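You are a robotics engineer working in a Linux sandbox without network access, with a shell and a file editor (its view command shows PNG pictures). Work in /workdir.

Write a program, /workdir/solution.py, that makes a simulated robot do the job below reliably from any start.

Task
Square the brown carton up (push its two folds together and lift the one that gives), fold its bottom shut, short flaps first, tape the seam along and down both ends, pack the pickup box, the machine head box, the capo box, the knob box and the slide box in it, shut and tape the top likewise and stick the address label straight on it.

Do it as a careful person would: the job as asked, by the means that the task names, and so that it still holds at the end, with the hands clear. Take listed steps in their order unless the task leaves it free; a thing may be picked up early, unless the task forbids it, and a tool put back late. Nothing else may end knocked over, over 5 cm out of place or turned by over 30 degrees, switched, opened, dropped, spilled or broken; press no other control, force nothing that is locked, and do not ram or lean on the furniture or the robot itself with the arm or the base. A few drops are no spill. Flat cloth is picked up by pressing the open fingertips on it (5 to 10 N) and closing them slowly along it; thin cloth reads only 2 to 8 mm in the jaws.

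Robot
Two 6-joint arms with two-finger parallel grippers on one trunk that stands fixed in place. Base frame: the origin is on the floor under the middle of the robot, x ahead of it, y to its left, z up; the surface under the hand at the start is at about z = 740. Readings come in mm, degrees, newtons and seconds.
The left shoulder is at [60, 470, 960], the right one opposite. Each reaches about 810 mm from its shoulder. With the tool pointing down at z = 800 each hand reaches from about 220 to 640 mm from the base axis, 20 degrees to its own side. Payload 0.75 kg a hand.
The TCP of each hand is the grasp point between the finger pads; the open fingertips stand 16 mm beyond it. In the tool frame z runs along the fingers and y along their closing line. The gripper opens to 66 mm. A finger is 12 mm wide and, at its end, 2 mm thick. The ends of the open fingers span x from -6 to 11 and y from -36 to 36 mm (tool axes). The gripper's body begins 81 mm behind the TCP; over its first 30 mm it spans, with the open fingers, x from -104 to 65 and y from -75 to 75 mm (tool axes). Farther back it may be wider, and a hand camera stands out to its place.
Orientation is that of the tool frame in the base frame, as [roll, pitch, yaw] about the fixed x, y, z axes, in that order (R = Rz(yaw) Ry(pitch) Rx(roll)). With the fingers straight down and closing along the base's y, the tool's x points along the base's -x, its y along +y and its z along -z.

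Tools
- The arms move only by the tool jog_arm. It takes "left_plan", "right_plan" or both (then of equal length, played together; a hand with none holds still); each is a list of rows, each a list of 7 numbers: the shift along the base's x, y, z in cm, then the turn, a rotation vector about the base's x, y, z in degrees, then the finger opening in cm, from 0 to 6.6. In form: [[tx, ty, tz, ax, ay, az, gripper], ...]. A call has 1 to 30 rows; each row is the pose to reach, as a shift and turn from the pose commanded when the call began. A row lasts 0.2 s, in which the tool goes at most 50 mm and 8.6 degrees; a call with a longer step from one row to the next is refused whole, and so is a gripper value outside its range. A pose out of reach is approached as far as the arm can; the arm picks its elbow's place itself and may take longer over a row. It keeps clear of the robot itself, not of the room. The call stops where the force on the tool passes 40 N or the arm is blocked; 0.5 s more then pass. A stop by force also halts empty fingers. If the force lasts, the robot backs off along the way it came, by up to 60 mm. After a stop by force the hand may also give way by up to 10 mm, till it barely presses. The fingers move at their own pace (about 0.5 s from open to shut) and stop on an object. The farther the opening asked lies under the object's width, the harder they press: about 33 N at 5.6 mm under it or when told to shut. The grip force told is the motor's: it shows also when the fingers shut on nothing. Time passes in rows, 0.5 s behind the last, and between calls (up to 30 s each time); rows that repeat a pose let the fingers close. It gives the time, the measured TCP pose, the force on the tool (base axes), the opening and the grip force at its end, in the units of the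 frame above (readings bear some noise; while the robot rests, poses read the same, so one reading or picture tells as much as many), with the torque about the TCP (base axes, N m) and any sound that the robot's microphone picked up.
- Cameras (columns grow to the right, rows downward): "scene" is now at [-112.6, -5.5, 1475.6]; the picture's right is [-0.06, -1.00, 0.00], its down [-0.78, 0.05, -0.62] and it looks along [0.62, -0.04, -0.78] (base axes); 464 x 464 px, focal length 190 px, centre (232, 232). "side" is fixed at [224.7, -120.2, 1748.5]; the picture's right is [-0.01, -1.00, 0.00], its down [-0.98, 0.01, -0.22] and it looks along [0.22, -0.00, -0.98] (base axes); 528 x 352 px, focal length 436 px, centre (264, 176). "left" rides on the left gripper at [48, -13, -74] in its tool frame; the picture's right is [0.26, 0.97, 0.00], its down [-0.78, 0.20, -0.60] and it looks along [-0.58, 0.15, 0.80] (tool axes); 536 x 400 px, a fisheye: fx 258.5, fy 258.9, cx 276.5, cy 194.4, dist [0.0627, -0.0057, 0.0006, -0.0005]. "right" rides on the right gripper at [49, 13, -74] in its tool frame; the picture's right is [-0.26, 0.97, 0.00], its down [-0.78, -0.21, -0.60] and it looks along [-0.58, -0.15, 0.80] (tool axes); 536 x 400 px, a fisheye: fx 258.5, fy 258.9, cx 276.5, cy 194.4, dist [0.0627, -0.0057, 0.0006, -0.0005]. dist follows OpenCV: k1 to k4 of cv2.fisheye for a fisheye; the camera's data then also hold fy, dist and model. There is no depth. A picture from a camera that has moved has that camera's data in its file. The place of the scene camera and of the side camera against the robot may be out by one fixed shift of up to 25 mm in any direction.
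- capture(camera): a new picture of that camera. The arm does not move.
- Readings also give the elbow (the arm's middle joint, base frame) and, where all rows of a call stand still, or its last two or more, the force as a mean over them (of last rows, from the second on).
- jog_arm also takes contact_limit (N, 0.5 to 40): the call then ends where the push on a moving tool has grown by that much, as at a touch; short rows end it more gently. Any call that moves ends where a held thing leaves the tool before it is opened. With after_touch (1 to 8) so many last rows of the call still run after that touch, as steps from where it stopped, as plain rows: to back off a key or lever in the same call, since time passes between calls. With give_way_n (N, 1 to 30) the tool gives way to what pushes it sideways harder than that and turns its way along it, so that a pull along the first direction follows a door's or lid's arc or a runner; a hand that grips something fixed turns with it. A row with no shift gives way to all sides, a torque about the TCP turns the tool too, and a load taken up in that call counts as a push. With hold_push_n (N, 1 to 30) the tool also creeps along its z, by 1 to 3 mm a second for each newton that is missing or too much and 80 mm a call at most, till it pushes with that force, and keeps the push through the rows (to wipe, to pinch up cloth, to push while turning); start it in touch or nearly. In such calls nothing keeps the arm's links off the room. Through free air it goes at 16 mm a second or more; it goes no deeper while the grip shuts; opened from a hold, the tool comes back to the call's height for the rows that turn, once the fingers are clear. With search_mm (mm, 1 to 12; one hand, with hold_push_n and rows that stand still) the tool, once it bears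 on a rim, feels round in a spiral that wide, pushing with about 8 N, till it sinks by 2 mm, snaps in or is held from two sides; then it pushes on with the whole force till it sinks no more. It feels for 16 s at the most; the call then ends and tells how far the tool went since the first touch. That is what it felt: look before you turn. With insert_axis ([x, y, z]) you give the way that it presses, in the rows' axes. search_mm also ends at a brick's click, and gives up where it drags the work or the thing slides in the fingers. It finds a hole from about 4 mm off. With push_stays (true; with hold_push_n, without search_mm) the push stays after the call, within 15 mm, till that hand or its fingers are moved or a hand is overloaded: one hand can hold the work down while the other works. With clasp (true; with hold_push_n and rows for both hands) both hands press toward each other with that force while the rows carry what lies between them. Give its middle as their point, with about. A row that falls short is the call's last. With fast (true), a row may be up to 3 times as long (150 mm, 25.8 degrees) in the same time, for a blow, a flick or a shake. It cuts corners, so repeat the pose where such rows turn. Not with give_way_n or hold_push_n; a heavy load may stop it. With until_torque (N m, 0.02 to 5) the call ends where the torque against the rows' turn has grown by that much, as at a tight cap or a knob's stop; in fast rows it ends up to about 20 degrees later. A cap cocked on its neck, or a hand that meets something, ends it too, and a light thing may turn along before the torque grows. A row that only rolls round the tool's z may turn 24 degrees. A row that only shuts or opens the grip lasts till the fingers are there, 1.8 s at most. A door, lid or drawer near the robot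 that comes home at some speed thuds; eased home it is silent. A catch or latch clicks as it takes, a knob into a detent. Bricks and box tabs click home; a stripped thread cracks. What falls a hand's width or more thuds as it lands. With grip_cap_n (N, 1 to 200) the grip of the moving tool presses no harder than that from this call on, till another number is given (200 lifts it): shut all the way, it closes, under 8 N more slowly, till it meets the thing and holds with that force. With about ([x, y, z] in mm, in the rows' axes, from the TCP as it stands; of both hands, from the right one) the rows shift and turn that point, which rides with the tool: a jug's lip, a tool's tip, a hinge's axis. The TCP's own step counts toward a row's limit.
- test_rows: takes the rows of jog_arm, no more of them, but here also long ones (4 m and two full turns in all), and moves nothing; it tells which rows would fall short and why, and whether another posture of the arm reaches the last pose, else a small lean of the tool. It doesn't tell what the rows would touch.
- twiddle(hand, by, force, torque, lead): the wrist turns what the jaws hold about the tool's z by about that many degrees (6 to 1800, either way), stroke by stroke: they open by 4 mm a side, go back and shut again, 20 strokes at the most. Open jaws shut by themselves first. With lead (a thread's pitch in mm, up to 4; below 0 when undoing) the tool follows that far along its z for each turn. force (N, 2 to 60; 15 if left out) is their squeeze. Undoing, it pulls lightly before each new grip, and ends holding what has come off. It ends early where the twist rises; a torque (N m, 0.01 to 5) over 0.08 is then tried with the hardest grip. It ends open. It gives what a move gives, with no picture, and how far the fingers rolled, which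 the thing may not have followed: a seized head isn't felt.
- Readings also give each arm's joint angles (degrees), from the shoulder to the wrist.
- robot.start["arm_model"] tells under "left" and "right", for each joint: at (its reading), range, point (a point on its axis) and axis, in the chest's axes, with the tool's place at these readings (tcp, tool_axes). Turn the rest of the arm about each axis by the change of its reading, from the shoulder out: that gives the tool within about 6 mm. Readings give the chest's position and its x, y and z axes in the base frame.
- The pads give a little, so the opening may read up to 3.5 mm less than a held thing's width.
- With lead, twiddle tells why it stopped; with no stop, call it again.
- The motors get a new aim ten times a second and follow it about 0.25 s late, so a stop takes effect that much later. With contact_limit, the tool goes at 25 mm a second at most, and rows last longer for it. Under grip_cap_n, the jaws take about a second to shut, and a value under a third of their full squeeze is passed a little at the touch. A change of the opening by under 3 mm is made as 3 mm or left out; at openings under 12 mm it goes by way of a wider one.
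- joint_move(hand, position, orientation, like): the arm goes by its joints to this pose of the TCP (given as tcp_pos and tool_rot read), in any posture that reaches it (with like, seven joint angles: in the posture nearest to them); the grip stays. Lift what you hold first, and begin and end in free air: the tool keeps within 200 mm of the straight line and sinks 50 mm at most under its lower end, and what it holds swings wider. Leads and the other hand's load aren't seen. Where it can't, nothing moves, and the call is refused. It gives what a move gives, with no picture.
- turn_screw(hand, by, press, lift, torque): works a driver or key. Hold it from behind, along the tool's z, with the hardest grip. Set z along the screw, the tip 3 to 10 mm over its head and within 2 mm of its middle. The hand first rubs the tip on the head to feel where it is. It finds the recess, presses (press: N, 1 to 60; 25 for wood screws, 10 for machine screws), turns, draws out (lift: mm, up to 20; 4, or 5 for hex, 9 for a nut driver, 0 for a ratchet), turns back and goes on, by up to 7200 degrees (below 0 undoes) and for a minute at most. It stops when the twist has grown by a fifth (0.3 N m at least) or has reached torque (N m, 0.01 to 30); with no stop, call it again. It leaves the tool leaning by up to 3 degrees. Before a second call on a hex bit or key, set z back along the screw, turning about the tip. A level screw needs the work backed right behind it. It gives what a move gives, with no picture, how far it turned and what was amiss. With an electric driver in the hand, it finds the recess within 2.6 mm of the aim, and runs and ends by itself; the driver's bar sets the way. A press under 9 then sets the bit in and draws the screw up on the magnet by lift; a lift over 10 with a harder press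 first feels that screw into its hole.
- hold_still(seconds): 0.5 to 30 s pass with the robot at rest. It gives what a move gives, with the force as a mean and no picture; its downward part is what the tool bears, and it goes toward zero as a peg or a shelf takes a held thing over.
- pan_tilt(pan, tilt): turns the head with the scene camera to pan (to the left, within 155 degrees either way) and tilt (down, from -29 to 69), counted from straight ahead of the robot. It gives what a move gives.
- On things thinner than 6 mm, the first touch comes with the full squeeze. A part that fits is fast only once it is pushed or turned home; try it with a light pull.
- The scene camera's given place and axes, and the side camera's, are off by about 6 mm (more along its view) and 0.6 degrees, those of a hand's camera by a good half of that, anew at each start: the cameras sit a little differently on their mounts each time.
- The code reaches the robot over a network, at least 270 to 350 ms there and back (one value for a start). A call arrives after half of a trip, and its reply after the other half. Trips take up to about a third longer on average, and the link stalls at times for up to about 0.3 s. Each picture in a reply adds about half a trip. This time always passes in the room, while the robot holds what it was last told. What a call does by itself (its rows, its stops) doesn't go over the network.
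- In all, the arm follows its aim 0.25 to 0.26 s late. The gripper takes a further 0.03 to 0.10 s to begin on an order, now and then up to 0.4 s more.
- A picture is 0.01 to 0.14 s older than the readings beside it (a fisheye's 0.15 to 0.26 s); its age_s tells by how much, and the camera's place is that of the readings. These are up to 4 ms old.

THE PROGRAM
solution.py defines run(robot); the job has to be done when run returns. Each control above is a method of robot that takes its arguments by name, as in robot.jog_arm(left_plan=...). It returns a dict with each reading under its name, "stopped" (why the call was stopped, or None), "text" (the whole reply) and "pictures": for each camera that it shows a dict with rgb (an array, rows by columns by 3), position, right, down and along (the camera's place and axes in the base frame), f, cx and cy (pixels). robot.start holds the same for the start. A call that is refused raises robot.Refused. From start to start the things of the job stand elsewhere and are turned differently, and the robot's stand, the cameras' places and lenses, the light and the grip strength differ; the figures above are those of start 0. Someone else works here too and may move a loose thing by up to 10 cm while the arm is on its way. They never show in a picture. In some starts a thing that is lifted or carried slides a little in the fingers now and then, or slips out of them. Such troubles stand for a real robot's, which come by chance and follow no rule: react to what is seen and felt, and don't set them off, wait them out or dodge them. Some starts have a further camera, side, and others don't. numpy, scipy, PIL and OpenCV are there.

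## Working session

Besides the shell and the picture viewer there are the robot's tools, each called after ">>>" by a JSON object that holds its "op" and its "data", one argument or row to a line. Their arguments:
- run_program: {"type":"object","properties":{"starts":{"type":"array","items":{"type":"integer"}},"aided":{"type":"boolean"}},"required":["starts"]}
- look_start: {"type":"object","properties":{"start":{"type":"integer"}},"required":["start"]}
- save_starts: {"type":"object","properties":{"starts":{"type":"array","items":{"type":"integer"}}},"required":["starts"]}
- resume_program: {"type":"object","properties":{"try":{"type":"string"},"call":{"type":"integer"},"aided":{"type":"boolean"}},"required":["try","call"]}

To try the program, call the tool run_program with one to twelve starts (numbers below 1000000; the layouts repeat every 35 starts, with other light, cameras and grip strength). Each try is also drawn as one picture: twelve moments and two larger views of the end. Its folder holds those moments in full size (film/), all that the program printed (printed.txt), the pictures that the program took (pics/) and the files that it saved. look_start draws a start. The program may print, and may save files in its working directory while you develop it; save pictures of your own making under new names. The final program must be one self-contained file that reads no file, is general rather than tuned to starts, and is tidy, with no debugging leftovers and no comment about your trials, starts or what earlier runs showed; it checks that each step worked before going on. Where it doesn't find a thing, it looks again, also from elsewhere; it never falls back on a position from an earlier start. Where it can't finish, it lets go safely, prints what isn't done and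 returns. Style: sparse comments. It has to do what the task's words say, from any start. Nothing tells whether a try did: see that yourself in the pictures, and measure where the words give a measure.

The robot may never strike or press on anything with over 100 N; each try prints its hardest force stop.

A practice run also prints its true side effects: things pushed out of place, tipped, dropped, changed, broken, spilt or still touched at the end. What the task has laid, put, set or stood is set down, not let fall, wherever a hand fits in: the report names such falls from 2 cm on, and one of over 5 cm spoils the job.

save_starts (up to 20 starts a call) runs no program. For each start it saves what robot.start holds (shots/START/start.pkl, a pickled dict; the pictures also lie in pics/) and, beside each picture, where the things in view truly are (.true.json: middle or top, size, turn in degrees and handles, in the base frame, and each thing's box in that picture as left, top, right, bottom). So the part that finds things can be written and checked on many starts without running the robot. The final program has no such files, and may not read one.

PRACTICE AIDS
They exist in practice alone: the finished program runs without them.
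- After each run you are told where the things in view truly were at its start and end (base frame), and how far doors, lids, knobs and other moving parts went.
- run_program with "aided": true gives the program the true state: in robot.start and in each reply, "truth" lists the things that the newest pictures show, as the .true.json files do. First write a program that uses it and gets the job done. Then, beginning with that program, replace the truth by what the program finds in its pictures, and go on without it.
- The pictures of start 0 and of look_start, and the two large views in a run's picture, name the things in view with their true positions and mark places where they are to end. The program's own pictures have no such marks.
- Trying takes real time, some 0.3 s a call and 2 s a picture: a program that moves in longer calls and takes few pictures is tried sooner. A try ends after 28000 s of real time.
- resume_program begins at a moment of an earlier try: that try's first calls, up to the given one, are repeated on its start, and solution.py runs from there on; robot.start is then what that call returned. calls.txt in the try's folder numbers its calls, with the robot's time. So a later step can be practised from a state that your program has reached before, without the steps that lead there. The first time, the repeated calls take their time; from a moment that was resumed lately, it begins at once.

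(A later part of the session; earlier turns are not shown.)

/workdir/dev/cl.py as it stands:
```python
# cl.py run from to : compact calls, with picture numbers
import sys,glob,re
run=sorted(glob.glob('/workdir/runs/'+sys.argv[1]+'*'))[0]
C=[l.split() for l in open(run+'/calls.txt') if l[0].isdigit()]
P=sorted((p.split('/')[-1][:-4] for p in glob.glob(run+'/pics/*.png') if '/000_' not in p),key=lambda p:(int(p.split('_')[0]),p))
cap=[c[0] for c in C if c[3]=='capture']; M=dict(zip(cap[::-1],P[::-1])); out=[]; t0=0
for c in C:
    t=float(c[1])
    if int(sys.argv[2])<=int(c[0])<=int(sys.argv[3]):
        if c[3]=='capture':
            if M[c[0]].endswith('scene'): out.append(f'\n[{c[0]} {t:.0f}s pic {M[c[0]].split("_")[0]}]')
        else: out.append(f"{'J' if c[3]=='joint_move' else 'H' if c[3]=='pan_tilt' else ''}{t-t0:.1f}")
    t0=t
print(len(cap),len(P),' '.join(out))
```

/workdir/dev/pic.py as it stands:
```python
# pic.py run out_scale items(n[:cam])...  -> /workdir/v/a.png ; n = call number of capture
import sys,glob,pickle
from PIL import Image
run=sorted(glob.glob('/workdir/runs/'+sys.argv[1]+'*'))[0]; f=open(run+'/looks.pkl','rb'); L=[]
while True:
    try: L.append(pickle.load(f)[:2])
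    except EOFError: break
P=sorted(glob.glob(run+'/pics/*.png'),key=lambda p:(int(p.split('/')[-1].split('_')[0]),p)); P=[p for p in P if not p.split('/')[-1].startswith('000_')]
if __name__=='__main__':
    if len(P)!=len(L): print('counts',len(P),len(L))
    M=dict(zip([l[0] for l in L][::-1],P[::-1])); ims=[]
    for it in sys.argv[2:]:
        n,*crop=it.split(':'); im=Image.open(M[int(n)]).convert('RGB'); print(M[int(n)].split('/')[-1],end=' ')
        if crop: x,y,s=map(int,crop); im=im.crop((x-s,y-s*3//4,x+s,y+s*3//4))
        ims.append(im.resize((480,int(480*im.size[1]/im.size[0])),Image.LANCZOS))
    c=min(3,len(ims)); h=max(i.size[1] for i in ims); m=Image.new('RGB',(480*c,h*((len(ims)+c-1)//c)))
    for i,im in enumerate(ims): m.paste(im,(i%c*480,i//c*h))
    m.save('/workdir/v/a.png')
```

```bash
cd /workdir; cat dev/core.py | sed -n 95,546p
```

```text
        return Pose(self.p + shift, self.R)

    def __sub__(self, shift):
        return Pose(self.p - shift, self.R)

    @property
    def yaw(self):
        return heading(self.R[:, 0])

    def inv(self):
        return Pose(-self.R.T @ self.p, self.R.T)

    def toward(self, other, t):
        return Pose(self.p + (other.p - self.p) * t, turn(turn_of(other.R @ self.R.T) * t) @ self.R)

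    def gap(self, other):
        return np.linalg.norm(other.p - self.p), np.linalg.norm(turn_of(other.R @ self.R.T))

    def turned(self, by, about):
        R = turn(by)
        return Pose(about + R @ (self.p - about), R @ self.R)


def place(x, y, z, yaw):
    return Pose((x, y, z), Rz(yaw))


def pointing(head, lean, roll=0.0):
    """Tool axes: fingers leaning from straight down toward a heading, rolled about themselves."""
    return Rz(head) @ Ry(180 - lean) @ Rz(roll)


def tip(point, R):
    """The tool pose that has the middle of the fingertips at a point."""
    return Pose(point - R[:, 2] * 16, R)


def finger(point, R, side, opening=66.0):
    """The tool pose that has one fingertip, the one toward a side, at a point."""
    return tip(point - R[:, 1] * np.sign(R[:, 1] @ side) * (opening / 2 + 1), R)


def resting(point, R, opening):
    """The tool pose that has the fingertips' lowest edge level with a point and their foremost edge over it."""
    corners = np.array([[x, y * (opening / 2 + 2), 16] for x in (-6, 6) for y in (-1, 1)]) @ R.T
    ahead, low = unit(R[:, 2] * V(1, 1, 0)), corners[:, 2].min()
    return Pose(point - EZ * low - ahead * (corners[corners[:, 2] < low + 12] @ ahead).max(), R)


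# ---------------------------------------------------------------- arms

UPPER, FORE, HAND, CRANK = 305.85, 300.0, 199.8, 11.23
Q_LOW, Q_HIGH = V(-173, -102, 26, -172, -102, -171), V(173, 71, 175, 172, 123, 171)
SAG = V(0, 0.567, 0.245, 2.19, 1.02, 3.0)
STICTION = V(0.19, 0.45, 0.32, 0.15, 0.26, 0.3)
HAND_BALLS = np.array([[0, 0, -160, 42], [0, 0, -120, 42], [0, 50, -96, 34], [0, -50, -96, 34], [-83, 0, -125, 34],
                       [-45, 0, -110, 26], [52, 0, -76, 22], [0, 0, -55, 34], [0, 0, -22, 18], [2, 0, 6, 10]], float)


def clearance(a, b):
    return (np.linalg.norm(a[:, None, :3] - b[None, :, :3], axis=2) - a[:, None, 3] - b[None, :, 3]).min()


def finger_balls(tool, opening):
    points = [(0, side * (opening / 2 + out), z) for side in (1, -1) for out, z in ((2, 10), (7, -8), (10, -28), (15, -52))]
    return np.column_stack([tool @ np.array(points), [5, 9, 13, 17] * 2])


def dense(poses, step=25.0, swing=6.0):
    out = poses[:1]
    for a, b in zip(poses, poses[1:]):
        count = max(1, int(np.ceil(max(np.divide(a.gap(b), (step, swing))))))
        out += [a.toward(b, (i + 1) / count) for i in range(count)]
    return out


def dots(points):
    """Points as balls without size."""
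    return np.column_stack([points, np.zeros(len(points))])


def gauge(blocks):
    """For blocks given as (pose, size): a function that tells how far each of some balls is from the nearest."""
    p, R, half = (np.array(a) for a in zip(*((pose.p, pose.R, np.divide(size, 2)) for pose, size in blocks)))

    def gaps(balls):
        d = np.abs((balls[None, :, :3] - p[:, None]) @ R) - half[:, None]
        return (np.linalg.norm(np.maximum(d, 0), axis=2) + np.minimum(d.max(2), 0)).min(0) - balls[:, 3]
    return gaps


class Room(dict):
    """What the arms must keep off: named blocks, and points that fill all else that stands on the table."""

    def __init__(self):
        super().__init__(table=(Pose((500, 0, TABLE - 100)), (1400, 3000, 200)),
                         stand=(Pose((-130, 0, 730)), (600, 1400, 200)), mast=(Pose((-130, 0, 1200)), (120, 120, 800)))
        self.clutter = cKDTree(np.zeros((1, 3)))

    def gauge(self, ignore=()):
        gaps = gauge([block for name, block in self.items() if not name.startswith(ignore)])
        return lambda balls: np.minimum(gaps(balls), self.clutter.query(balls[:, :3], distance_upper_bound=100)[0] - balls[:, 3])


class Arm:
    def __init__(self, name, start):
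        self.name = name
        self.side = 1.0 if name == "left" else -1.0
        self.shoulder = V(60, 470 * self.side, 960)
        self.offset, self.shift = np.zeros(6), np.zeros(3)
        self.way, self.trim = np.zeros(6), np.zeros(6)
        self.astray = False
        self.bear()
        self.read(start)
        self.grip = 0.0 if start[name + '_grip_force'] > 5 else min(self.width, 66.0)
        self.q = self.q_now
        self.sent = self.fk(self.q + self.lead(self.q, self.way))

    def read(self, reply):
        self.q_now = np.array(reply[self.name + "_joint angles"], float)[[0, 1, 3, 4, 5, 6]]
        self.raw = Pose(reply[self.name + "_tcp_pos"],
                        Rotation.from_euler("xyz", reply[self.name + "_tool_rot"], degrees=True).as_matrix())
        self.force = np.array(reply[self.name + "_contact_force"], float)
        self.moment = np.array(reply[self.name + "_moment"], float)
        self.width = reply[self.name + "_gripper_width"]

    def bear(self, load=0.0, cargo=np.zeros((0, 4))):
        """What the hand carries: its mass in kg, and its shape as balls in the tool's frame."""
        self.load, self.cargo = load, cargo

    @property
    def now(self):
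        return self.true(self.q_now) @ self.fk(self.q_now).inv() @ self.raw

    @property
    def aim(self):
        return self.true(self.q)

    def true(self, q):
        return self.fk(q + self.offset) + self.shift

    def chain(self, q):
        s = -self.side
        A = Rz(s * q[0])
        elbow = self.shoulder + A @ Ry(q[1] + CRANK) @ EZ * UPPER
        B = A @ Ry(q[1] + q[2] - 90)
        wrist = elbow + B[:, 0] * FORE
        C = B @ Rx(s * q[3])
        D = C @ Ry(q[4]) @ Rx(s * q[5])
        spin = np.array([s * EZ, A[:, 1], A[:, 1], s * B[:, 0], C[:, 1], s * D[:, 0]])
        return Pose(wrist + D[:, 0] * HAND, D @ Ry(90)), elbow, wrist, spin

    def fk(self, q):
        return self.chain(q)[0]

    def balls(self, q):
        """The arm as balls: rows of x, y, z, radius."""
        tool, elbow, wrist, _ = self.chain(q + self.offset)
        t, hand = np.arange(1, 7)[:, None] / 6, np.vstack([HAND_BALLS, self.cargo])
        points = np.vstack([self.shoulder + (elbow - self.shoulder) * t, elbow + (wrist - elbow) * t,
                            tool @ hand[:, :3]])
        return np.column_stack([points + self.shift, np.r_[[48] * 6, [40] * 6, hand[:, 3]]])

    def elbow_room(self, balls):
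        """How far the hand keeps off the arm's own foot and upper arm."""
        out = np.linalg.norm(balls[10:, :2] - self.shoulder[:2], axis=1) + np.maximum(balls[10:, 2] - 1020, 0) / 2
        return min((out - balls[10:, 3]).min() - 108, clearance(balls[12:], balls[:4]) + 20)

    def postures(self, pose):
        raw = pose - self.shift
        s = -self.side
        d = raw.p - raw.R[:, 2] * HAND - self.shoulder
        r, D = np.hypot(d[0], d[1]), np.linalg.norm(d)
        if D > UPPER + FORE - 1 or r < 60:
            return []
        a = np.degrees(np.arctan2(r, d[2]) - np.arccos((UPPER ** 2 + D * D - FORE ** 2) / (2 * UPPER * D)))
        f = np.degrees(np.arctan2(UPPER * cosd(a) - d[2], r - UPPER * sind(a)))
        M = (Rz(heading(d)) @ Ry(f)).T @ raw.R @ Ry(-90)
        found = []
        for k in (1, -1):
            q = V(s * heading(d), a - CRANK, f + 90 - a + CRANK,
                  s * np.degrees(np.arctan2(k * M[1, 0], -k * M[2, 0])),
                  k * np.degrees(np.arccos(np.clip(M[0, 0], -1, 1))),
                  s * np.degrees(np.arctan2(k * M[0, 1], k * M[0, 2]))) - self.offset
            if np.all(q >= Q_LOW) and np.all(q <= Q_HIGH):
                found.append(q)
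        return found

    def ik(self, pose, near):
        return min(self.postures(pose), key=lambda q: np.abs(q - near).max(), default=None)

    def lead(self, q, way):
        """What to add to the joint angles so that the soft, sticky joints come to rest at q."""
        tool, elbow, wrist, spin = self.chain(q)
        pivots = np.array([self.shoulder, self.shoulder, elbow, wrist, wrist, wrist])
        lever = lambda p: np.cross(spin, p - pivots)[:, 2] / 1000
        moment = (1 + self.load) * lever(tool.p) + 3.65 * lever(wrist) - 0.038 * np.cross(spin, tool.R[:, 0])[:, 2]
        moment[1] += 1.56 * lever(elbow)[1]
        sag = -moment * SAG
        return self.trim - sag + way * (STICTION + 0.56 * np.abs(sag))

    def follow(self, poses, start=None):
        """Joint angles along poses, or None where the arm can't follow them in one posture."""
        q, path = self.q if start is None else start, []
        for pose in poses:
            nxt = self.ik(pose, q)
            if nxt is None or np.abs(nxt - q).max() > 45:
                return None
            path.append(nxt)
            q = nxt
        return path


class Rig:
    def __init__(self, robot):
        self.robot = robot
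        self.left, self.right = Arm("left", robot.start), Arm("right", robot.start)
        self.arms = (self.left, self.right)
        self.reply = robot.start
        self.room, self.sounds = Room(), []
        self.dice = np.random.default_rng(0)

    def other(self, arm):
        return self.right if arm is self.left else self.left

    def take(self, reply):
        self.reply = reply
        self.sounds += [line for line in reply["text"].split("\n") if "heard" in line]
        for arm in self.arms:
            arm.read(reply)
        return reply

    def resync(self, arm):
        """After a stop, what the motors are told is known only roughly."""
        arm.q, arm.astray = arm.q_now, True
        arm.sent = arm.fk(arm.q + arm.lead(arm.q, arm.way))

    def by_joints(self, arm, q):
        """A short move in joint space, which also makes the command known again after a stop."""
        arm.trim, way = np.zeros(6), np.clip(arm.way + (q - arm.q) / 0.15, -1, 1)
        pose = arm.fk(q + arm.lead(q, way))
        try:
            self.take(self.robot.joint_move(
                hand=arm.name, position=pose.p.tolist(), like=np.insert(q, 2, 0).tolist(),
                orientation=Rotation.from_matrix(pose.R).as_euler("xyz", degrees=True).tolist()))
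        except self.robot.Refused:
            log('JOINT MOVE refused')
            return False
        arm.q, arm.way, arm.sent, arm.astray = q, way, pose, False
        return True

    def play(self, tracks, **options):
        """Run joint tracks {arm: [(q, grip)]} of one length. Tells why they stopped, if they did."""
        last, steps = {arm: (arm.q, arm.way, arm.sent, arm.grip) for arm in tracks}, []
        for goals in zip(*tracks.values()):
            step = {}
            for arm, (q, grip) in zip(tracks, goals):
                way = np.clip(last[arm][1] + (q - last[arm][0]) / 0.15, -1, 1)
                step[arm] = (q, way, arm.fk(q + arm.lead(q, way)), grip)
            parts = int(max(max(np.divide(last[arm][2].gap(step[arm][2]), (48, 8.3))) for arm in tracks)) + 1
            steps += [{arm: (q, way, last[arm][2].toward(pose, (i + 1) / parts), grip)
                       for arm, (q, way, pose, grip) in step.items()} for i in range(parts)]
            last = step
        for first in range(0, len(steps), 30):
            batch = steps[first:first + 30]
            plans = {arm.name + "_plan": [[*((pose.p - arm.sent.p) / 10).tolist(),
                                           *turn_of(pose.R @ arm.sent.R.T).tolist(), float(grip) / 10]
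                                          for _, _, pose, grip in (step[arm] for step in batch)] for arm in tracks}
            reply = self.take(self.robot.jog_arm(**plans, **options))
            stop = reply["stopped"]
            for arm in tracks:
                arm.q, arm.way, arm.sent, arm.grip = batch[-1][arm]
                if arm.name + " hand out of reach" in reply["text"]:
                    # One row that falls a little short does no harm.
                    arm.astray = True
                    if not re.search(arm.name + r" hand out of reach.*: row \d+ \(.*short by \d\.", reply["text"]):
                        stop = stop or "out of reach"
            if stop:
                for arm in self.arms if "force" in stop or "blocked" in stop else tracks:
                    self.resync(arm)
                log('STOP', stop, [l for l in reply['text'].split('\n') if 'reach' in l])
                row = re.search(r"row (\d+).*left the tool", stop)
                if row and not any(arm.load for arm in tracks):
                    rest = steps[first + int(row.group(1)):] or steps[-1:]
                    return self.play({arm: [(step[arm][0], step[arm][3]) for step in rest] for arm in tracks}, **options)
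                return stop
        return None

    def move(self, ways, step=25.0, swing=6.0, **options):
        """Straight moves through way points: {arm: [pose or (pose, grip)]}, the lists of one length."""
        ways = {arm: way if isinstance(way, list) else [way] for arm, way in ways.items()}
        at = {arm: (arm.aim, arm.grip) for arm in ways}
        poses, grips = {arm: [] for arm in ways}, {arm: [] for arm in ways}
        for k in range(len(next(iter(ways.values())))):
            goal = {arm: way[k] if isinstance(way[k], tuple) else (way[k], at[arm][1]) for arm, way in ways.items()}
            count = max(1, *(int(np.ceil(max(np.divide(at[arm][0].gap(goal[arm][0]), (step, swing))) - 1e-6))
                             for arm in ways))
            for arm in ways:
                poses[arm] += [at[arm][0].toward(goal[arm][0], (i + 1) / count) for i in range(count)]
                grips[arm] += [goal[arm][1]] * count
            at = goal
        tracks = {}
        for arm in ways:
            path = arm.follow(poses[arm])
            if path is None:
                raise Mishap(f"the {arm.name} arm can't reach {np.round(poses[arm][-1].p)}")
            tracks[arm] = list(zip(path, grips[arm]))
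        stop = self.play(tracks, **options)
        if stop:
            raise Mishap(stop)

    def rate(self, arm, poses, ignore=(), beside=None, lenient=False):
        """The best way for an arm along poses: (cost, joint path). The cost is infinite where there is none."""
        poses, gap, best = dense(poses), self.room.gauge(ignore), (np.inf, None)
        for first in arm.postures(poses[0]):
            path = arm.follow(poses, first)
            if path is None:
                continue
            Q = np.array(path)
            shapes = [arm.balls(q) for q in path[::2] + path[-1:]]
            balls = np.vstack(shapes)
            free = min(gap(balls).min(), np.inf if beside is None else clearance(balls, beside) + 10,
                       *map(arm.elbow_room, shapes))
            slack = min((Q - Q_LOW).min(), (Q_HIGH - Q).min())
            jerk = np.abs(np.diff(Q, axis=0)).max(initial=0)
            if free > (-12 if lenient else -4) and slack > (1.5 if lenient else 4) and jerk < (32 if lenient else 25):
                cost = (max(0, 20 - free, 26 - 3 * free) + max(0, 15 - slack, 51 - 10 * slack) + max(0, jerk - 10)
                        + max(0, 20 - np.abs(Q[:, 4]).min()) / 2 + np.abs(first - arm.q).max() / 60)
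                best = min(best, (cost, path), key=lambda b: b[0])
        return best

    def route(self, arm, goal, ignore=()):
        """Joint way points to a posture, clear of the room and the other arm."""
        gap, other = self.room.gauge(ignore), self.other(arm)
        beside = np.vstack([other.balls(other.q), finger_balls(other.aim, other.width)])

        def free(q):
            balls = arm.balls(q)
            whole = np.vstack([balls, finger_balls(arm.true(q), arm.width)])
            return min(gap(whole).min(), clearance(whole, beside), arm.elbow_room(balls))

        def legs(a, b):
            # The rolls can't be steered while the wrist is nearly straight.
            if a[4] * b[4] > 0 and (abs(a[3] - b[3]) < 6 or min(abs(a[4]), abs(b[4])) > 18):
                return [[b]]
            bent = lambda q, like: np.r_[q[:4], np.copysign(max(q[4] * np.sign(like[4]), 22), like[4]), q[5]]
            return [[bent(a, like), bent(b, like), b] for like in (a, b)]

        ends = [(q, free(q)) for q in (arm.q, goal)]

        def passable(a, b):
            for t in np.linspace(0, 1, int(np.abs((b - a) * V(1, 1, 1, 0.5, 0.5, 0.3)).max() / 2.5) + 2)[1:]:
                q = a + (b - a) * t
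                need = min(20, *(room - 3 + np.abs(q - end).max() / 2 for end, room in ends))
                if np.any(q < np.minimum(Q_LOW, arm.q)) or np.any(q > np.maximum(Q_HIGH, arm.q)) or free(q) < need:
                    return False
            return True

        def through(stops):
            way = [arm.q]
            for stop in stops:
                leg = next((leg for leg in legs(way[-1], stop) if all(map(passable, way[-1:] + leg, leg))), None)
                if leg is None:
                    return None
                way += leg
            return way[1:]

        raised = lambda q, by: q - V(0, by, 0, 0, 0, 0)
        tries = [[goal]] + [[raised(arm.q, a), raised(goal, b), goal]
                            for a, b in ((12, 12), (0, 25), (25, 0), (25, 25), (40, 40))]
        for k in range(300):
            if k >= len(tries):
                jolt = lambda: self.dice.normal(0, 1, 6) * V(20, 15, 20, 25, 30, 30)
                tries.append([raised(arm.q, 25) + jolt(), raised(goal, 25) + jolt(), goal])
            way = through(tries[k])
            if way:
                return way
        raise Mishap(f"the {arm.name} arm finds no free way")

    def pass_through(self, arm, way, grip, **options):
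        """Go by joint way points. Tells why the arm stopped, if it did."""
        track, at, arm.trim = [], arm.q, np.zeros(6)
        for q in way:
            if q[4] * at[4] < 0:
                stop, track = track and self.play({arm: track}, **options), []
                if stop:
                    return stop
                if self.by_joints(arm, q):
                    at = q
            probe = [arm.fk(at + (q - at) * t) for t in np.linspace(0, 1, 13)]
            steps = np.array([a.gap(b) for a, b in zip(probe, probe[1:])]).max(0) * 12
            count = int(np.ceil(max(steps[0] / 32, steps[1] / 6.5, np.abs(q - at).max() / 9) - 1e-3))
            track += [(at + (q - at) * (i + 1) / count, grip) for i in range(count)]
            at = q
        return self.play({arm: track or [(at, grip)]}, **options) if track or grip != arm.grip else None

    def travel(self, arm, goal, grip=None, ignore=(), **options):
        grip = arm.grip if grip is None else grip
        for _ in range(3):
            stop = self.pass_through(arm, self.route(arm, goal, ignore), grip, **options)
            if np.abs(arm.q_now - goal).max() < 12 and not stop:
                if arm.astray or arm.now.gap(arm.aim)[0] > 10:
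                    log('RESYNC', arm.name, arm.astray, arm.now.p - arm.aim.p)
                    self.by_joints(arm, goal)
                return
            log('TRAVEL MISS', arm.name, stop, arm.q_now, goal)
            if stop and "left the tool" in stop:
                raise Mishap(stop)
            if np.abs(arm.q_now - arm.q).max() > 12:
                self.resync(arm)
        raise Mishap(f"the {arm.name} arm doesn't get where it is sent")

    def choose(self, arm, plans, ignore=(), beside=None, lenient=False):
        """The best of some plans, each a list of legs of poses: (cost, plan, joint path)."""
        best = (np.inf, None, None)
        for k, plan in enumerate(plans):
            cost, path = self.rate(arm, sum(plan, []), ignore, beside, lenient)
            if cost + 0.1 * k < best[0]:
                best = (cost + 0.1 * k, plan, path)
            if best[0] < 2.5 + 0.1 * k:
                break
        return best

    def begin(self, arm, plans, grip=None, ignore=(), beside=None, **options):
        """Go to the start of the best of some plans, and give that plan."""
        other = self.other(arm)
        beside = other.balls(other.q) if beside is None else beside
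        _, plan, path = self.choose(arm, plans, ignore, beside, lenient=True)
        log('begin', __import__('sys')._getframe(1).f_code.co_name, arm.name, round(_, 1), plan and [i for i, p in enumerate(plans) if p is plan], len(plans), path and path[0])
        if plan is None:
            log('WHY', explain(self, arm, plans, ignore, beside))
            raise Awkward(f"the {arm.name} arm can't work at {np.round(plans[0][-1][-1].p)}")
        self.travel(arm, path[0], grip, **options)
        return plan

    def settle(self, *arms, within=1.5, tries=3):
        """Take out what is left between the aim and the reading. For free air only."""
        for _ in range(tries):
            off = [arm for arm in arms if arm.now.gap(arm.aim)[0] > within or arm.now.gap(arm.aim)[1] > 1.0]
            if not off:
                return
            for arm in off:
                miss = arm.q - arm.q_now
                miss[np.abs(miss) < 0.07] = 0
                arm.trim = np.clip(arm.trim + 0.8 * miss, -4, 4)
                arm.way = np.where(miss == 0, arm.way, np.sign(miss))
            self.play({arm: [(arm.q, arm.grip)] for arm in off})

    def fingers(self, arm, grip, **options):
        arm.grip = grip
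        self.take(self.robot.jog_arm(**{arm.name + "_plan": [[0, 0, 0, 0, 0, 0, grip / 10]]}, **options))
        return arm.width
```

```bash
cd /workdir; sed -n 100,260p runs/115_start130/log.txt | grep -v "^begin\|^    alt\|see .* box" | /tmp/f 190 | head -80
```

```text
over #230 l e[-0.1 -0.3 1.1] F[-0.5 0.2 -4. ] w39 | lw=2 
down #231 l e[2.8 0.6 1.3] F[-0.9 1.8 8.8] w39 | lw=2 
 see carton #243 350/3 [ 400.9 -193.4] -69 L skew 3(None) flaps [ 0. -0. 0. 0.]([None, -0.0, 0.0, 0.0]) err[-9.2 -1.2] 0.2
drag1 #254 l e[ 4.8 -1. 12.1] F[-12.8 -1.4 10.6] w40 r e[-0.5 1.5 3.1] F[ 0.4 -4.5 20.4] w40 | C[411, -191, 742] yaw-68 lw=2 
drag2 #255 l e[ 6. -0.3 12.2] F[6.9 0.3 0.8] w40 r e[1.6 4. 4. ] F[ 0.6 2.3 -0.8] w40 | C[423, -115, 742] yaw-85 lw=2 
 see carton #262 343/2 [ 413.7 -118.6] -85 L skew 3(2.0) flaps [ 0. -0. 0. -0.]([0.0, 0.0, None, 0.0]) err[-8.2 -1.5] -0.3
drag1 #268 r e[-1.6 -0.4 5.1] F[ 3.4 -6.1 15.8] w40 | C[424, -116, 742] yaw-85 lw=2 
drag2 #269 r e[3. 6.4 5.3] F[ 7. -2.9 9.3] w40 | C[423, -96, 742] yaw-85 lw=2 
 see carton #275 341/1 [412.8 -98.8] -86 L skew 3(2.0) flaps [ 0. -0. 0. -0.]([0.0, 0.0, None, 0.0]) err[-8. -1.6] -0.5
CHECKPOINT 2 275
===== 2 square the carton up t 546.4 call 275
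 see carton #279 335/0 [412.8 -98.7] -86 L skew 3(2.0) flaps [ 0. -0. 0. -0.]([0.0, 0.0, None, 0.0]) err[-8.1 -1.6] -0.6
 see carton #287 314/1 [412.9 -98.9] -85 L skew 2(2.0) flaps [ 0. -0. 0. -0.]([0.0, None, 0.1, 0.0]) err[-7.9 -1.7] -0.4
felt #293 l e[-0.2 0.7 4.7] F[-7.9 -6.3 12.3] w0 | C[422, -97, 742] yaw-85 lw=2 
stop #295 l e[-0.2 1.7 4.6] F[-10.4 -6. 12. ] w0 | C[421, -101, 742] yaw-84 lw=2 
 see carton #300 258/3 [ 412.1 -104.2] -85 L skew 2(2.0) flaps [ 0. -0. 0. 0.]([0.0, 0.0, 0.1, None]) err[-7.7 -1.8] -0.5
felt #303 r e[1.3 0.9 7.4] F[ 0.9 -14.4 22.5] w66 | C[421, -103, 742] yaw-84 lw=2 
touch #304 l e[1.3 3.8 4.6] F[-8. -2.5 10.2] w0 r e[10. 5.6 3.8] F[10.3 3.9 1. ] w66 | C[422, -102, 742] yaw-85 lw=2 
lifted #306 l e[-2.4 10.2 4.6] F[-13. -2.6 12.4] w0 r e[11.4 3.9 2.9] F[ 9.5 -1.1 2.1] w66 | C[427, -98, 742] yaw-85 lw=38 
swung #307 l e[-4.1 6.7 3.5] F[-2.1 3.1 -0.1] w0 r e[ 0. 4.5 13.6] F[ 4.6 -2.6 13.8] w66 | C[424, -95, 743] yaw-85 tilt1 lw=88.9 
 see carton #312 201/4 [414. -99.4] -83 L skew 28(27.4) flaps [0. 0. 0. 0.]([0.0, -0.0, 0.2, None]) err[-8.7 -3.8] -0.3
 see carton #317 213/4 [413.9 -99.5] -83 L skew 28(27.4) flaps [0. 0. 0. 0.]([0.0, -0.0, 0.2, None]) err[-8.7 -3.9] -0.2
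arc #322 l e[-1.9 1.4 5.7] F[-1.1 -0.3 -1.9] w0 r e[1.4 3.2 7.9] F[ 3.6 -2.1 2.3] w46 | C[425, -97, 743] yaw-82 tilt1 lw=90.5 
cradled #326 l e[-2.3 1.7 5.3] F[-1.8 0.3 -0.3] w0 r e[-4.7 4.4 18.4] F[ 1. -3.5 19. ] w47 | C[426, -97, 742] yaw-82 lw=90.3 
 see carton #333 170/11 [417.1 -97.6] -83 L skew 90(90.2) flaps [ 3. -0. -2. 1.]([0.0, -0.0, 0.2, 0.0]) err[-8.5 -0.7] -0.5
firm #335 r e[-3.5 4.4 17.7] F[ 2.9 -3.2 19.6] w47 | C[426, -96, 742] yaw-82.2 lw=90.9 
TEXT 336 stopped in row 30 (right hand): the held thing left the tool; the commanded pose is now the measured one
STOP stopped in row 30 (right hand): the held thing left the tool; the commanded pose is now the measured one []
creased #337 l e[-2.1 -1.4 4.4] F[-4.9 -3.2 2.4] w0 r e[ 7.7 13.1 19.4] F[ 0.7 -1.1 2.1] w45 | C[463, -97, 742] yaw-93 bbf=1 lbf=62.8 lw=87.3 
RESYNC right False [13.3 -6.7 21. ]
 see carton #347 228/10 [459.6 -92.1] -95 L skew 81(81.0) flaps [48. 0. -3. -0.]([32.8, -0.0, None, 1.0])
 see carton #354 191/10 [459.8 -92.9] -95 L skew 81(81.0) flaps [48. 0. -3. 0.]([32.8, None, -3.1, 1.0])
WHY feeder-14 feeder-23 feeder-28 feeder-31 feeder-32 feeder-33 feeder-36 feeder-38 feeder-43 feeder-44 feeder-45 follow11/12 feeder-58 feeder-62 feeder-63
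MISHAP the left arm can't work at [465. 66. 829.]
 see carton #360 226/7 [459.6 -92.1] -95 L skew 81(81.0) flaps [49. 0. -3. -1.]([32.8, -0.0, None, 1.0])
swerve [0 0 0] 0
upended #365 r e[ 0.4 -0.6 -0.3] F[2.4 0.8 0.7] w2 | C[414, -99, 749] yaw-88 tilt2 bbf=1.8 fbf=-3.5 lbf=32.7 lw=80.4 
TEXT 368 right hand out of reach, approached as far as the arm can: row 2 (row 2: the arm would meet the robot's body; short by 6.0 mm and 0.0 degrees)
RESYNC right True [58.2 -0.6 -2. ]
 see carton #375 219/34 [ 488. -167.6] -58 L skew 78(78.6) flaps [32. 2. 0. -8.]([32.6, -0.0, None, -0.8])
 see carton #381 163/23 [ 487.3 -168.5] -58 L skew 78(78.6) flaps [ 33. 3. -1. -11.]([32.6, None, -4.7, -0.8])
felt #385 l e[2.1 2. 4.5] F[-10.9 -0.8 9.7] w0 | C[496, -166, 744] yaw-58 tilt2.8 fbf=-4.7 ftf=1.7 lbf=32.6 lw=78.6 
stop #387 l e[2. 1.6 3.7] F[-6.6 0.3 5.7] w0 | C[499, -171, 744] yaw-58 tilt2.8 fbf=-4.8 ftf=1.7 lbf=32.5 lw=78.5 
WHY clutter-18 clutter-33 far
MISHAP the right arm can't work at [ 583. -323. 939.]
 see carton #393 224/37 [ 492.3 -173.9] -58 L skew 78(78.5) flaps [32. 2. 0. -7.]([32.5, -0.0, None, -0.8])
clasp0 #400 l e[-1.6 2.2 -3.3] F[-13.9 -0.1 3.7] w0 r e[ 9.1 -0.6 -0.4] F[10.3 6.4 0.6] w0 | C[493, -162, 744] yaw-58 tilt2.8 ftf=1.9 lbf=32.3 lw=78.5 
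clasp1 #401 l e[-2.3 2.4 -4.2] F[-14.3 -1.1 3.5] w0 r e[10.8 -0.6 -0.1] F[11.1 7. 0.2] w0 | C[493, -163, 744] yaw-58 tilt2.8 ftf=1.9 lbf=32.3 lw=78.5 
clasp2 #402 l e[ 1.1 8.1 -0. ] F[-0.3 2.8 -1.8] w0 r e[ 6.4 -1. -2.2] F[ 6.1 1.4 -3.4] w0 | C[415, -85, 747] yaw-86 tilt3.8 lbf=32 lw=78.4 
clasp3 #403 l e[ 0.6 11.1 -1.1] F[-12.1 1.1 4.5] w0 r e[ 6. -1.1 -1.6] F[ 7.4 -3.6 2.9] w0 | C[415, -84, 743] yaw-86 tilt2.8 lbf=31.9 lw=78.7 
eased #404 l e[ 1.7 3.9 -1.4] F[-5.2 -1.2 2.1] w0 r e[ 1.2 -0.6 -1. ] F[-0.4 1.3 -0.9] w0 | C[415, -84, 744] yaw-86 tilt2 lbf=31.9 lw=78.3 
let go #405 l e[3. 2.6 1.6] F[ 4.3 2. -3. ] w0 r e[-0.4 -0.9 -0.4] F[ 1.1 4. -2.7] w0 | C[415, -84, 744] yaw-86 tilt2 lbf=31.9 lw=78.3 
 see carton #415 206/27 [408.7 -85.4] -86 L skew 78(78.3) flaps [31. 1. -4. -7.]([31.9, -0.0, None, -0.8]) err[-8.2 -1.4] 0.0
 see carton #426 170/27 [407.9 -86.2] -86 L skew 78(78.3) flaps [ 30. 1. -4. -23.]([31.9, None, -4.7, -0.8])
felt #430 l e[0.3 2. 4.7] F[-5.2 -3.2 6.2] w0 | C[415, -84, 744] yaw-86 tilt2.8 fbf=-4.7 lbf=31.9 lw=78.3 
stop #432 l e[-0.4 1.8 3.7] F[-9.3 -5.5 10.5] w0 | C[415, -86, 744] yaw-86 tilt2.8 fbf=-4.7 lbf=31.8 lw=78.3 
```

```bash
cd /workdir; sed -n 1,135p dev/plans.py
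```

```text
# ---------------------------------------------------------------- plans: ways to do a move, each a list of legs

def inside(frame, plans):
    return [[[frame @ pose for pose in leg] for leg in plan] for plan in plans]


def around(pose, xs, ys, turns):
    """Places near a pose, as (cost, pose)."""
    return [(np.hypot(x, y) / 3 + abs(yaw), place(*(pose.p + V(x, y, 0)), pose.yaw + yaw)) for x, y, yaw in product(xs, ys, turns)]


def stop_plans(flat):
    """Shut fingers stand on the table against the carton's left fold."""
    def plan(y, lean, head, roll):
        at = lambda s, z, lean: resting(V(s - LONG, y, z), pointing(head, lean, roll), 0)
        return [[at(-16, 70, lean), at(-16, 14, lean)], [at(-16, -6, lean), at(7, -6, lean)], [at(4, -5, 41)],
                [at(-25, 15, 38), at(-25, 75, 38)]]
    return inside(flat, [plan(y, lean, head, roll) for y, lean in ((-8, 32), (-8, 41), (-22, 41))
                         for head in (0, 12, 24, -12, -24) for roll in (90, -90)])


def prise_plans(flat, squeeze):
    """Open fingers push the right fold in and lift it. They come upright as it rises, or the whole tube would tip up."""
    def plan(slant):
        at = lambda x, z, lean=slant: resting(V(x, 0, z), pointing(180, lean), 66)
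        end = LONG + 2 * WIDE
        arc = lambda skew, more, under, lean=slant: at(LONG + 2 * WIDE * cosd(skew) - more, 2 * WIDE * sind(skew) - under, lean)
        return [[at(end + 16, 70), at(end + 16, 14)], [at(end + 16, -4), at(end - 18, -4)],
                [at(end - squeeze + 8, 12), at(end - squeeze, 26), arc(18, squeeze, 6), arc(30, squeeze - 14, 9, 40), arc(42, 17, 13, 29)],
                [arc(56, 12, 15, 20), arc(70, 9, 15, 14), arc(90, 8, 15, 14)], [arc(60, 0, 12, 20), arc(40, -10, 8, 29), arc(30, -40, 2, 35)]]
    return inside(flat, [plan(slant) for slant in (49, 45, 53)])


def cradle_plans(tube, skew):
    """Open fingers take the upper right edge, bring it upright and bear down on it."""
    def plan(head, roll):
        def at(angle, deep, down=0.0):
            R = pointing(180 + head, min(55, 90 - angle / 2), roll)
            return tip(V(LONG + 163 * cosd(angle), 0, CARD + 163 * sind(angle) - down) + R[:, 2] * deep, R)
        arc = [at(angle, 24, max(0, angle - 50) * 0.15) for angle in np.linspace(min(skew + 8, 88), 90, 5)]
        return [[at(skew, -30) + EZ * 50, at(skew, -25)], [at(skew, 15), *arc], [arc[-1] + V(6, 0, -12)],
                [arc[-1] + V(x, 0, z) for x, z in ((12, 1), (24, 13), (66, 44))]]
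    return inside(tube, [plan(head, roll) for head in (0, 8, -8) for roll in (90, -90)])


def crease_plans(tube):
    """Shut fingers fold the left short flap in, which then keeps the tube square. They slide down it, which steadies the tube."""
    def plan(head, lean):
        R = pointing(head, lean)
        at = lambda a, r=55, z=92: tip(V(-LONG + r * sind(a) - 7 * cosd(a), 4 - HIGH / 2 - r * cosd(a) - 7 * sind(a), z), R)
        fold = [at(-15), at(10), at(35), at(60, 57, 88), at(80, 62, 80), at(105, 66, 70)]
        return [[at(-25) + V(-35, 0, 60), at(-25) - EX * 15], fold, [at(80, 62, 80), at(40), at(5), at(-25) + V(-35, 0, 60)]]
    return inside(tube, [plan(head, lean) for lean in (68, 64, 60) for head in (55, 48, 63)])


def swing_way(carton, goal, swerve=np.zeros(3)):
    """The carton's middle on its way, just clear of the table, till its rim is at a goal."""
    start, end = (rim @ Pose((0, 0, -HIGH / 2)) for rim in (carton.rim, goal))
    corners = start.inv() @ carton.faces().reshape(-1, 3)
    level = lambda pose: Pose(V(*pose.p[:2], TABLE + 17 - (corners @ pose.R[2]).min()) + swerve, pose.R)
    return [start, start + EZ * 25, *(level(start.toward(end, t)) for t in (0.25, 0.5, 0.75)), end + EZ * 24, end + EZ * 10, end]


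def swing_plans(carton, goal, swerve=np.zeros(3)):
    """Pinch the carton's upper or far long flap and carry it by that."""
    start, *carry, end = swing_way(carton, goal, swerve)

    def plan(slant, side, pitch):
        hold = Pose((WIDE * cosd(carton.skew), WIDE * sind(carton.skew), HIGH / 2 + 50),
                    axes(V(-sind(slant), 0, -cosd(slant)), y=EY * side))
        grip = start @ hold.turned(-EX * pitch, hold.p)
        return [[grip @ Pose((0, 0, -62 / cosd(slant / 1.3)))], [grip], [pose @ hold for pose in carry], [end @ hold],
                [end @ (hold + EZ * 75)]]
    return [plan(slant * side, side, pitch) for pitch in (0, 10) for slant in (0, 18, 30, -16) for side in (1, -1)]


def short_flap_plans(rim, last=95):
    """The upper of two open fingers folds the left short flap."""
    def plan(lean, roll):
        at = lambda a: finger(on_flap(0, a, 66 * cosd(lean) - 1, 20, 3), pointing(0, lean, roll), EZ)
        return [[at(-20) + EZ * 70, at(-20)], [at(a) for a in (0, 20, 40, 60, 78, last)], [at(60), at(20) + V(-30, 0, 25)]]
    return inside(rim, [plan(lean, roll) for lean in (42, 38, 34) for roll in (90, -90)])


def wedge_plans(rim):
    """Open fingers fold the right short flap, then hold both down from the gap between them."""
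    def plan(head, y):
        R = pointing(head, 0)
        at = lambda a: tip(on_flap(1, a, 66, y, 3) - EX * 34, R)
        return [[at(-24) + EZ * 45, at(-24)], [at(a) for a in (0, 20, 40, 60, 75, 90)],
                [tip(V(x, y, z), R) for x, z in ((12, -11), (-14, -13), (-3, -27))]]
    return inside(rim, [plan(head, 44) for head in (90, -90)])


def near_flap_plans(rim, angle):
    """One of two open fingers folds the near long flap and bears down on it."""
    def plan(head, lean):
        at = lambda a, r, roll: finger(on_flap(2, a, r, -80), Rx(roll) @ pointing(head, lean), EY)
        fold = [at(*key) for key in ((0, 66, 0), (20, 69, 5), (40, 71, 10), (60, 71, 15), (75, 69, 20), (90, 66, 24))]
        return [[at(angle - 28, 64, 0) + V(-45, 0, 25), at(angle - 28, 64, 0)], fold + [fold[-1] - EZ * 17],
                [fold[-1] + V(0, -15, 75)]]
    return inside(rim, [plan(head, lean) for head in (0, -10, 10, -20) for lean in (45, 38, 52)])


def far_flap_plans(rim, angle):
    """Shut fingers draw the far long flap down."""
    def plan(head, lean):
        R = pointing(head, lean, head - 90)
        at = lambda a: tip(on_flap(3, a, 62, -60, 6), R)
        return [[tip(V(-30, 110 - angle, 100), R), at(angle - 30)], [at(a) for a in (0, 20, 40, 60, 75, 90)] + [at(90) - EZ * 10],
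                [at(70), at(35) + EZ * 20, tip(V(20, 70, 110), R)]]
    return inside(rim, [plan(head, lean) for head, lean in ((130, 25), (125, 30), (120, 35), (145, 25), (160, 30))])


def span_plans(rim):
    """Open fingers press both long flaps down across the seam."""
    def plan(head, lean, roll):
        at = lambda z: tip(V(-30, 0, z), pointing(head, lean, roll))
        return [[at(100), at(72)], [at(30), at(-25)], [at(45)]]
    return inside(rim, [plan(head, lean, roll) for roll in (0, 180) for lean in (45, 38, 52) for head in (0, -10, 10)])


def steady_plans(rim):
    """Fingertips bear on the carton's top beside the gun's way."""
    def plan(x, head, lean, roll):
        at = lambda z: tip(V(x, 60, z), pointing(head, lean, roll))
        return [[at(45)], [at(-10)], [at(-26)], [at(60)]]
    return inside(rim, [plan(x, head, lean, roll) for roll in (0, 180, 90, -90) for x in (-60, -30, -90)
                        for head in (-50, -35, -65) for lean in (50, 42, 57)])


def tape_plans(rim, hold):
    """The roller goes up the right end wall, along the seam and down the left one, the gun tilted as far as may be."""
```

```bash
cd /workdir; for d in runs/111_* runs/115_*; do echo "$(basename $d) $(grep -h '^firm\|^creased' $d/log.txt | head -2 | /tmp/f 200 | sed 's/^creased #[0-9]* l e[^|]*r e/creased r e/; s/firm #[0-9]* //' | tr '\n' ' ' | cut -c1-210)"; done
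```

```text
111_start103 r e[-5.2 6.2 18.6] F[ 4.4 -1.6 12.6] w46 | C[440, 12, 742] yaw-104.3 lw=92.5  creased r e[-5.7 8.5 18.5] F[ 3.2 0.1 12.9] w46 | C[454, 10, 742] yaw-110 bbf=-1.1 lbf=82 lw=92.4  
111_start105 r e[-4.8 4.5 17.9] F[ 2.1 -4.9 24.5] w48 | C[403, -186, 742] yaw-96.2 lw=90.9  creased r e[-3.6 6.2 18. ] F[ 2.7 -1.4 24. ] w48 | C[410, -184, 742] yaw-99.3.2 lbf=87.4 lw=89.5  
111_start109 r e[-5.4 5.1 18. ] F[ 3.9 -1.6 14.7] w47 | C[468, -96, 742] yaw-99 lw=91.3  creased r e[-6.2 7.1 18.1] F[ 2.4 -0. 15.5] w46 | C[477, -97, 742] yaw-103.3 lbf=88.4 lw=91.4  
111_start111 r e[ 0.1 3.8 17.6] F[ 1.5 -4.6 21.2] w46 | C[449, -218, 742] yaw-78 lw=90.6  creased r e[ 6.8 5.7 17.4] F[ 9.5 -4.3 25.6] w46 | C[453, -216, 742] yaw-80 bbf=3.2 lbf=79.5 lw=87.6  
111_start112 r e[-3. 4.3 17.4] F[ 3.1 -2.3 22.2] w47 | C[433, -186, 742] yaw-92.6 lw=90.7  creased r e[-1.7 5.8 17.4] F[ 3.7 -2.3 23.4] w47 | C[437, -185, 742] yaw-94.6 lbf=88.1 lw=89.6  
111_start113 r e[-1.9 5.7 18.3] F[ 3.3 -3.3 14.2] w47 | C[439, -34, 742] yaw-89.4 lw=91  creased r e[-2.4 7.1 18.5] F[ 2.8 -0.2 14.4] w46 | C[446, -32, 742] yaw-92 lbf=88.6 lw=90.7  
111_start114 r e[-3.4 5.6 16.6] F[ 2.3 -1.9 22.8] w47 | C[414, -197, 742] yaw-94.4.3 lw=90.9  creased r e[-3.2 7.5 16.4] F[ 2.9 0.5 22.1] w47 | C[421, -196, 742] yaw-97.3 lbf=88 lw=90  
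111_start115 r e[-4.4 6.6 17.4] F[ 3.7 -6.5 29. ] w48 | C[465, -195, 742] yaw-85.4 lw=91.2  creased r e[-2.7 8.2 17.1] F[ 4.6 -6.7 32. ] w47 | C[468, -193, 742] yaw-86.9.4 lbf=87.7 lw=90.2  
111_start116 r e[-7.4 3.4 17.3] F[ 1.2 -2.1 28.3] w46 | C[430, -154, 742] yaw-91.5 lw=90.7  creased r e[-4.2 5.2 16.9] F[ 4.2 -4.3 29. ] w48 | C[437, -152, 742] yaw-94.2.5 lbf=87.7 lw=88.8  
111_start117 r e[-3.7 5.6 17.2] F[ 3.9 -2.6 13.2] w46 | C[418, -23, 742] yaw-88.3 lw=92  creased r e[-4.7 7.1 17.8] F[ 3.2 -0.1 13.7] w46 | C[426, -21, 742] yaw-91.3.3 lbf=87.7 lw=92.1  
111_start118 r e[-3.5 6.2 18.1] F[ 2.9 -4. 18.7] w47 | C[445, -154, 742] yaw-95 lw=91.2  creased r e[-4.3 7.2 18.2] F[ 2.2 -1.9 19.9] w47 | C[448, -153, 742] yaw-97 lbf=92.3 lw=91.2  
111_start119 r e[-2.7 6.7 19.3] F[-1.5 7. 15. ] w44 | C[401, -8, 742] yaw-97.7 lw=92.1.2  creased r e[-0.3 6.5 19.2] F[ 1. 5.8 15.6] w44 | C[407, -9, 742] yaw-100.2.2 lbf=87.3 lw=91.2  
115_start120 r e[-4.9 5.1 18.3] F[ 4.2 -4.4 15.1] w47 | C[462, -107, 742] yaw-95.4.3 lw=91.6  creased r e[-5.5 7.7 18.5] F[ 1.2 -0.8 15.4] w46 | C[469, -107, 742] yaw-99.2.4 lbf=88.2 lw=91.3  
115_start121 r e[-4.5 5. 16. ] F[ 2.7 -2.6 23.1] w47 | C[402, -204, 742] yaw-102.2 lw=91.5  creased r e[-5.1 5.6 16. ] F[ 1.7 -0.6 23.8] w47 | C[404, -203, 742] yaw-103.2 lbf=92.3 lw=91.4  
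115_start122 r e[-3.8 4.8 16.9] F[ 0.4 -2.9 20.7] w46 | C[427, -215, 742] yaw-91.3 lw=91.1  creased r e[ 0.1 6.3 16.7] F[ 5.5 -3.2 24.9] w46 | C[431, -214, 742] yaw-92 bbf=1.4.2 lbf=88.4 lw=89.2  
115_start123 r e[-3.8 6.9 18.4] F[ 1.8 1.7 19.2] w47 | C[416, -120, 742] yaw-95.4 lw=90.5  creased r e[-2. 8.6 18.1] F[ 7.8 0.1 24.5] w46 | C[422, -119, 742] yaw-98.7.4 lbf=89.5 lw=88.9  
115_start124 r e[-4.8 4.9 19.1] F[ 2.1 -3.2 21.7] w46 | C[410, -98, 742] yaw-90 lw=91.1  creased r e[-3. 6.5 19. ] F[ 3.1 -0. 22.6] w46 | C[418, -96, 742] yaw-93.8 lbf=87.8 lw=89.4  
115_start125 r e[-2.8 4.3 16.7] F[ 2.4 -3.7 17.4] w47 | C[443, -70, 742] yaw-88.4 lw=91.1  creased r e[-2.6 6.2 17. ] F[ 1.2 -1.6 15.8] w46 | C[450, -69, 742] yaw-91.4 lbf=88.5 lw=90.2  
115_start126 r e[-3.2 6.4 17.8] F[ 4.3 -2.7 13. ] w46 | C[436, -18, 742] yaw-96 lw=91.3  creased r e[-4.4 9.6 18.1] F[0.4 0.9 3.9] w45 | C[451, -16, 742] yaw-103.2.2 lbf=82.8 lw=90.6  
115_start127 r e[-4.2 4.6 17.9] F[ 1.9 -3.3 22.7] w47 | C[423, -122, 742] yaw-87 lw=91.3  creased r e[-3.6 4.9 18. ] F[ 2.2 -0. 20.7] w47 | C[424, -122, 742] yaw-87 fbf=1 lbf=92.6 lw=90.9  
115_start128 r e[-6. 5.4 17.1] F[ 2.6 -4.8 16.1] w47 | C[443, -79, 742] yaw-95.9 lw=92.6  creased r e[-6.2 7.4 17.5] F[ 2.4 0.6 14.2] w46 | C[450, -78, 742] yaw-98.9.9 lbf=88.6 lw=92.2  
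115_start129 r e[-1.4 4.2 16.4] F[ 0.4 0.4 19.2] w46 | C[397, -99, 742] yaw-99.4.7.3 lw=90.9.7  creased r e[-0.5 5.7 16.6] F[ 2.5 0.4 19. ] w46 | C[404, -98, 742] yaw-102.5.7.6 lbf=87.8 lw=89.5.7  
115_start130 r e[-3.5 4.4 17.7] F[ 2.9 -3.2 19.6] w47 | C[426, -96, 742] yaw-82.2 lw=90.9  creased r e[ 7.7 13.1 19.4] F[ 0.7 -1.1 2.1] w45 | C[463, -97, 742] yaw-93 bbf=1 lbf=62.8 lw=87.3  
115_start131 r e[-4.8 5. 17.7] F[ 1.7 -8.8 30.1] w48 | C[407, -268, 742] yaw-90 lw=91.5  creased r e[ 4.7 9.7 17.9] F[11.3 -1.1 31. ] w46 | C[417, -267, 742] yaw-93 bbf=6.6 lbf=77.9 lw=87.5  
```

```bash
cd /workdir; python3 dev/cl.py 115_start130 362 372 | cut -c1-260; grep -n "^368\|^ *368" runs/115_start130/calls.txt | cut -c1-900; grep -h "RESYNC\|TRAVEL MISS\|out of reach" runs/115_*/log.txt | cut -c1-150 | head -40
```

```text
497 497 2.2 1.3 3.4 1.5 1.3 1.3 7.0 3.3 J1.2 
[371 740s pic 402]
368:368 735.1 s jog_arm
RESYNC right True [ 0.9  2.5 -7.8]
RESYNC right True [-3.8  1.2 -8.4]
RESYNC right True [ -3.3   2.3 -10.9]
RESYNC right True [-0.1  1.5 -9.3]
RESYNC right True [ -3.1  -0.1 -14.6]
TEXT 761 left hand out of reach, approached as far as the arm can: row 5 (row 5: the arm would meet the robot's body; short by 5.0 mm and 0.0 degrees)
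RESYNC left True [0.  0.3 4.4]
RESYNC left True [ -3.9   5.1 -14.7]
RESYNC right True [ 0.5  1.9 -8.7]
RESYNC right True [ -4.5   2.5 -20. ]
RESYNC left True [-4.3  0.8 -8.1]
RESYNC left True [-5.   0.6 -7.4]
RESYNC right False [16.2 -7.5 -0.1]
RESYNC right False [ 6.9  1.5 21.5]
RESYNC right True [ -4.6   1.2 -11.7]
RESYNC left True [-5.3  2.5 -8.7]
RESYNC right True [ 0.5  2.2 -6.6]
RESYNC right False [13.3 -6.7 21. ]
TEXT 368 right hand out of reach, approached as far as the arm can: row 2 (row 2: the arm would meet the robot's body; short by 6.0 mm and 0.0 degrees
RESYNC right True [58.2 -0.6 -2. ]
RESYNC right True [ -3.6   1.7 -12.1]
RESYNC right True [-3.9  1.8 -8. ]
```

```bash
cd /workdir; sed -n 200,212p runs/115_start130/log.txt | cut -c1-260; sed -n 364,374p runs/115_start130/calls.txt; ls runs/115_start130/pics | sed -n 1,3p; python3 dev/pic.py 115_start130 360 375
```

```text
upended #365 r e[ 0.4 -0.6 -0.3] F[2.4 0.8 0.7] w2  | C[414, -99, 749] yaw-88 tilt2 bbf=1.8 btf=0 fbf=-3.5 lbf=32.7 lw=80.4 rbf=-0 
TEXT 368 right hand out of reach, approached as far as the arm can: row 2 (row 2: the arm would meet the robot's body; short by 6.0 mm and 0.0 degrees)
begin aim right 2.0 [0] 20 [ -20.8   -9.3  100.4   27.3   99.2 -101.7]
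RESYNC right True [58.2 -0.6 -2. ]
    alt 0 0.757 0.86 0.16
    alt 1 0.001 0.87 0.86
  see carton #375 219/34 [ 488.  -167.6  740. ] -58 L skew 78(78.6) flaps [32.  2.  0. -8.]([32.6, -0.0, None, -0.8])
  see slide box #375 39/0 [272.8 184.2 756. ] 88 err[-8.2 -0.8  0. ] -1.3 [72. 32. 32.]
  see knob box #375 34/1 [272.1 263.9 754. ] 29 err[-6.9 -0.1  0. ] -0.7 [56. 40. 28.]
  see capo box #375 39/0 [331.7 326.7 753. ] 30 err[-7.3 -1.3  0. ] -0.6 [78. 42. 26.]
  see machine head box #375 29/0 [481.9 267.2 756. ] 60 err[-7.1 -2.8  0. ] -1.3 [96. 52. 32.]
  see pickup box #375 44/1 [374.6 249.  759. ] 1 err[-7.4 -3.   0. ] 0.4 [88. 52. 38.]
in the way [] []
364 724.0 s jog_arm
365 725.5 s jog_arm
366 726.8 s jog_arm
367 728.1 s jog_arm
368 735.1 s jog_arm
369 738.4 s jog_arm
370 739.6 s joint_move
371 740.0 s capture
372 740.6 s capture
373 741.2 s capture
374 741.8 s capture
000_left.json
000_left.png
000_right.json
389_right.png 405_right.png 
```

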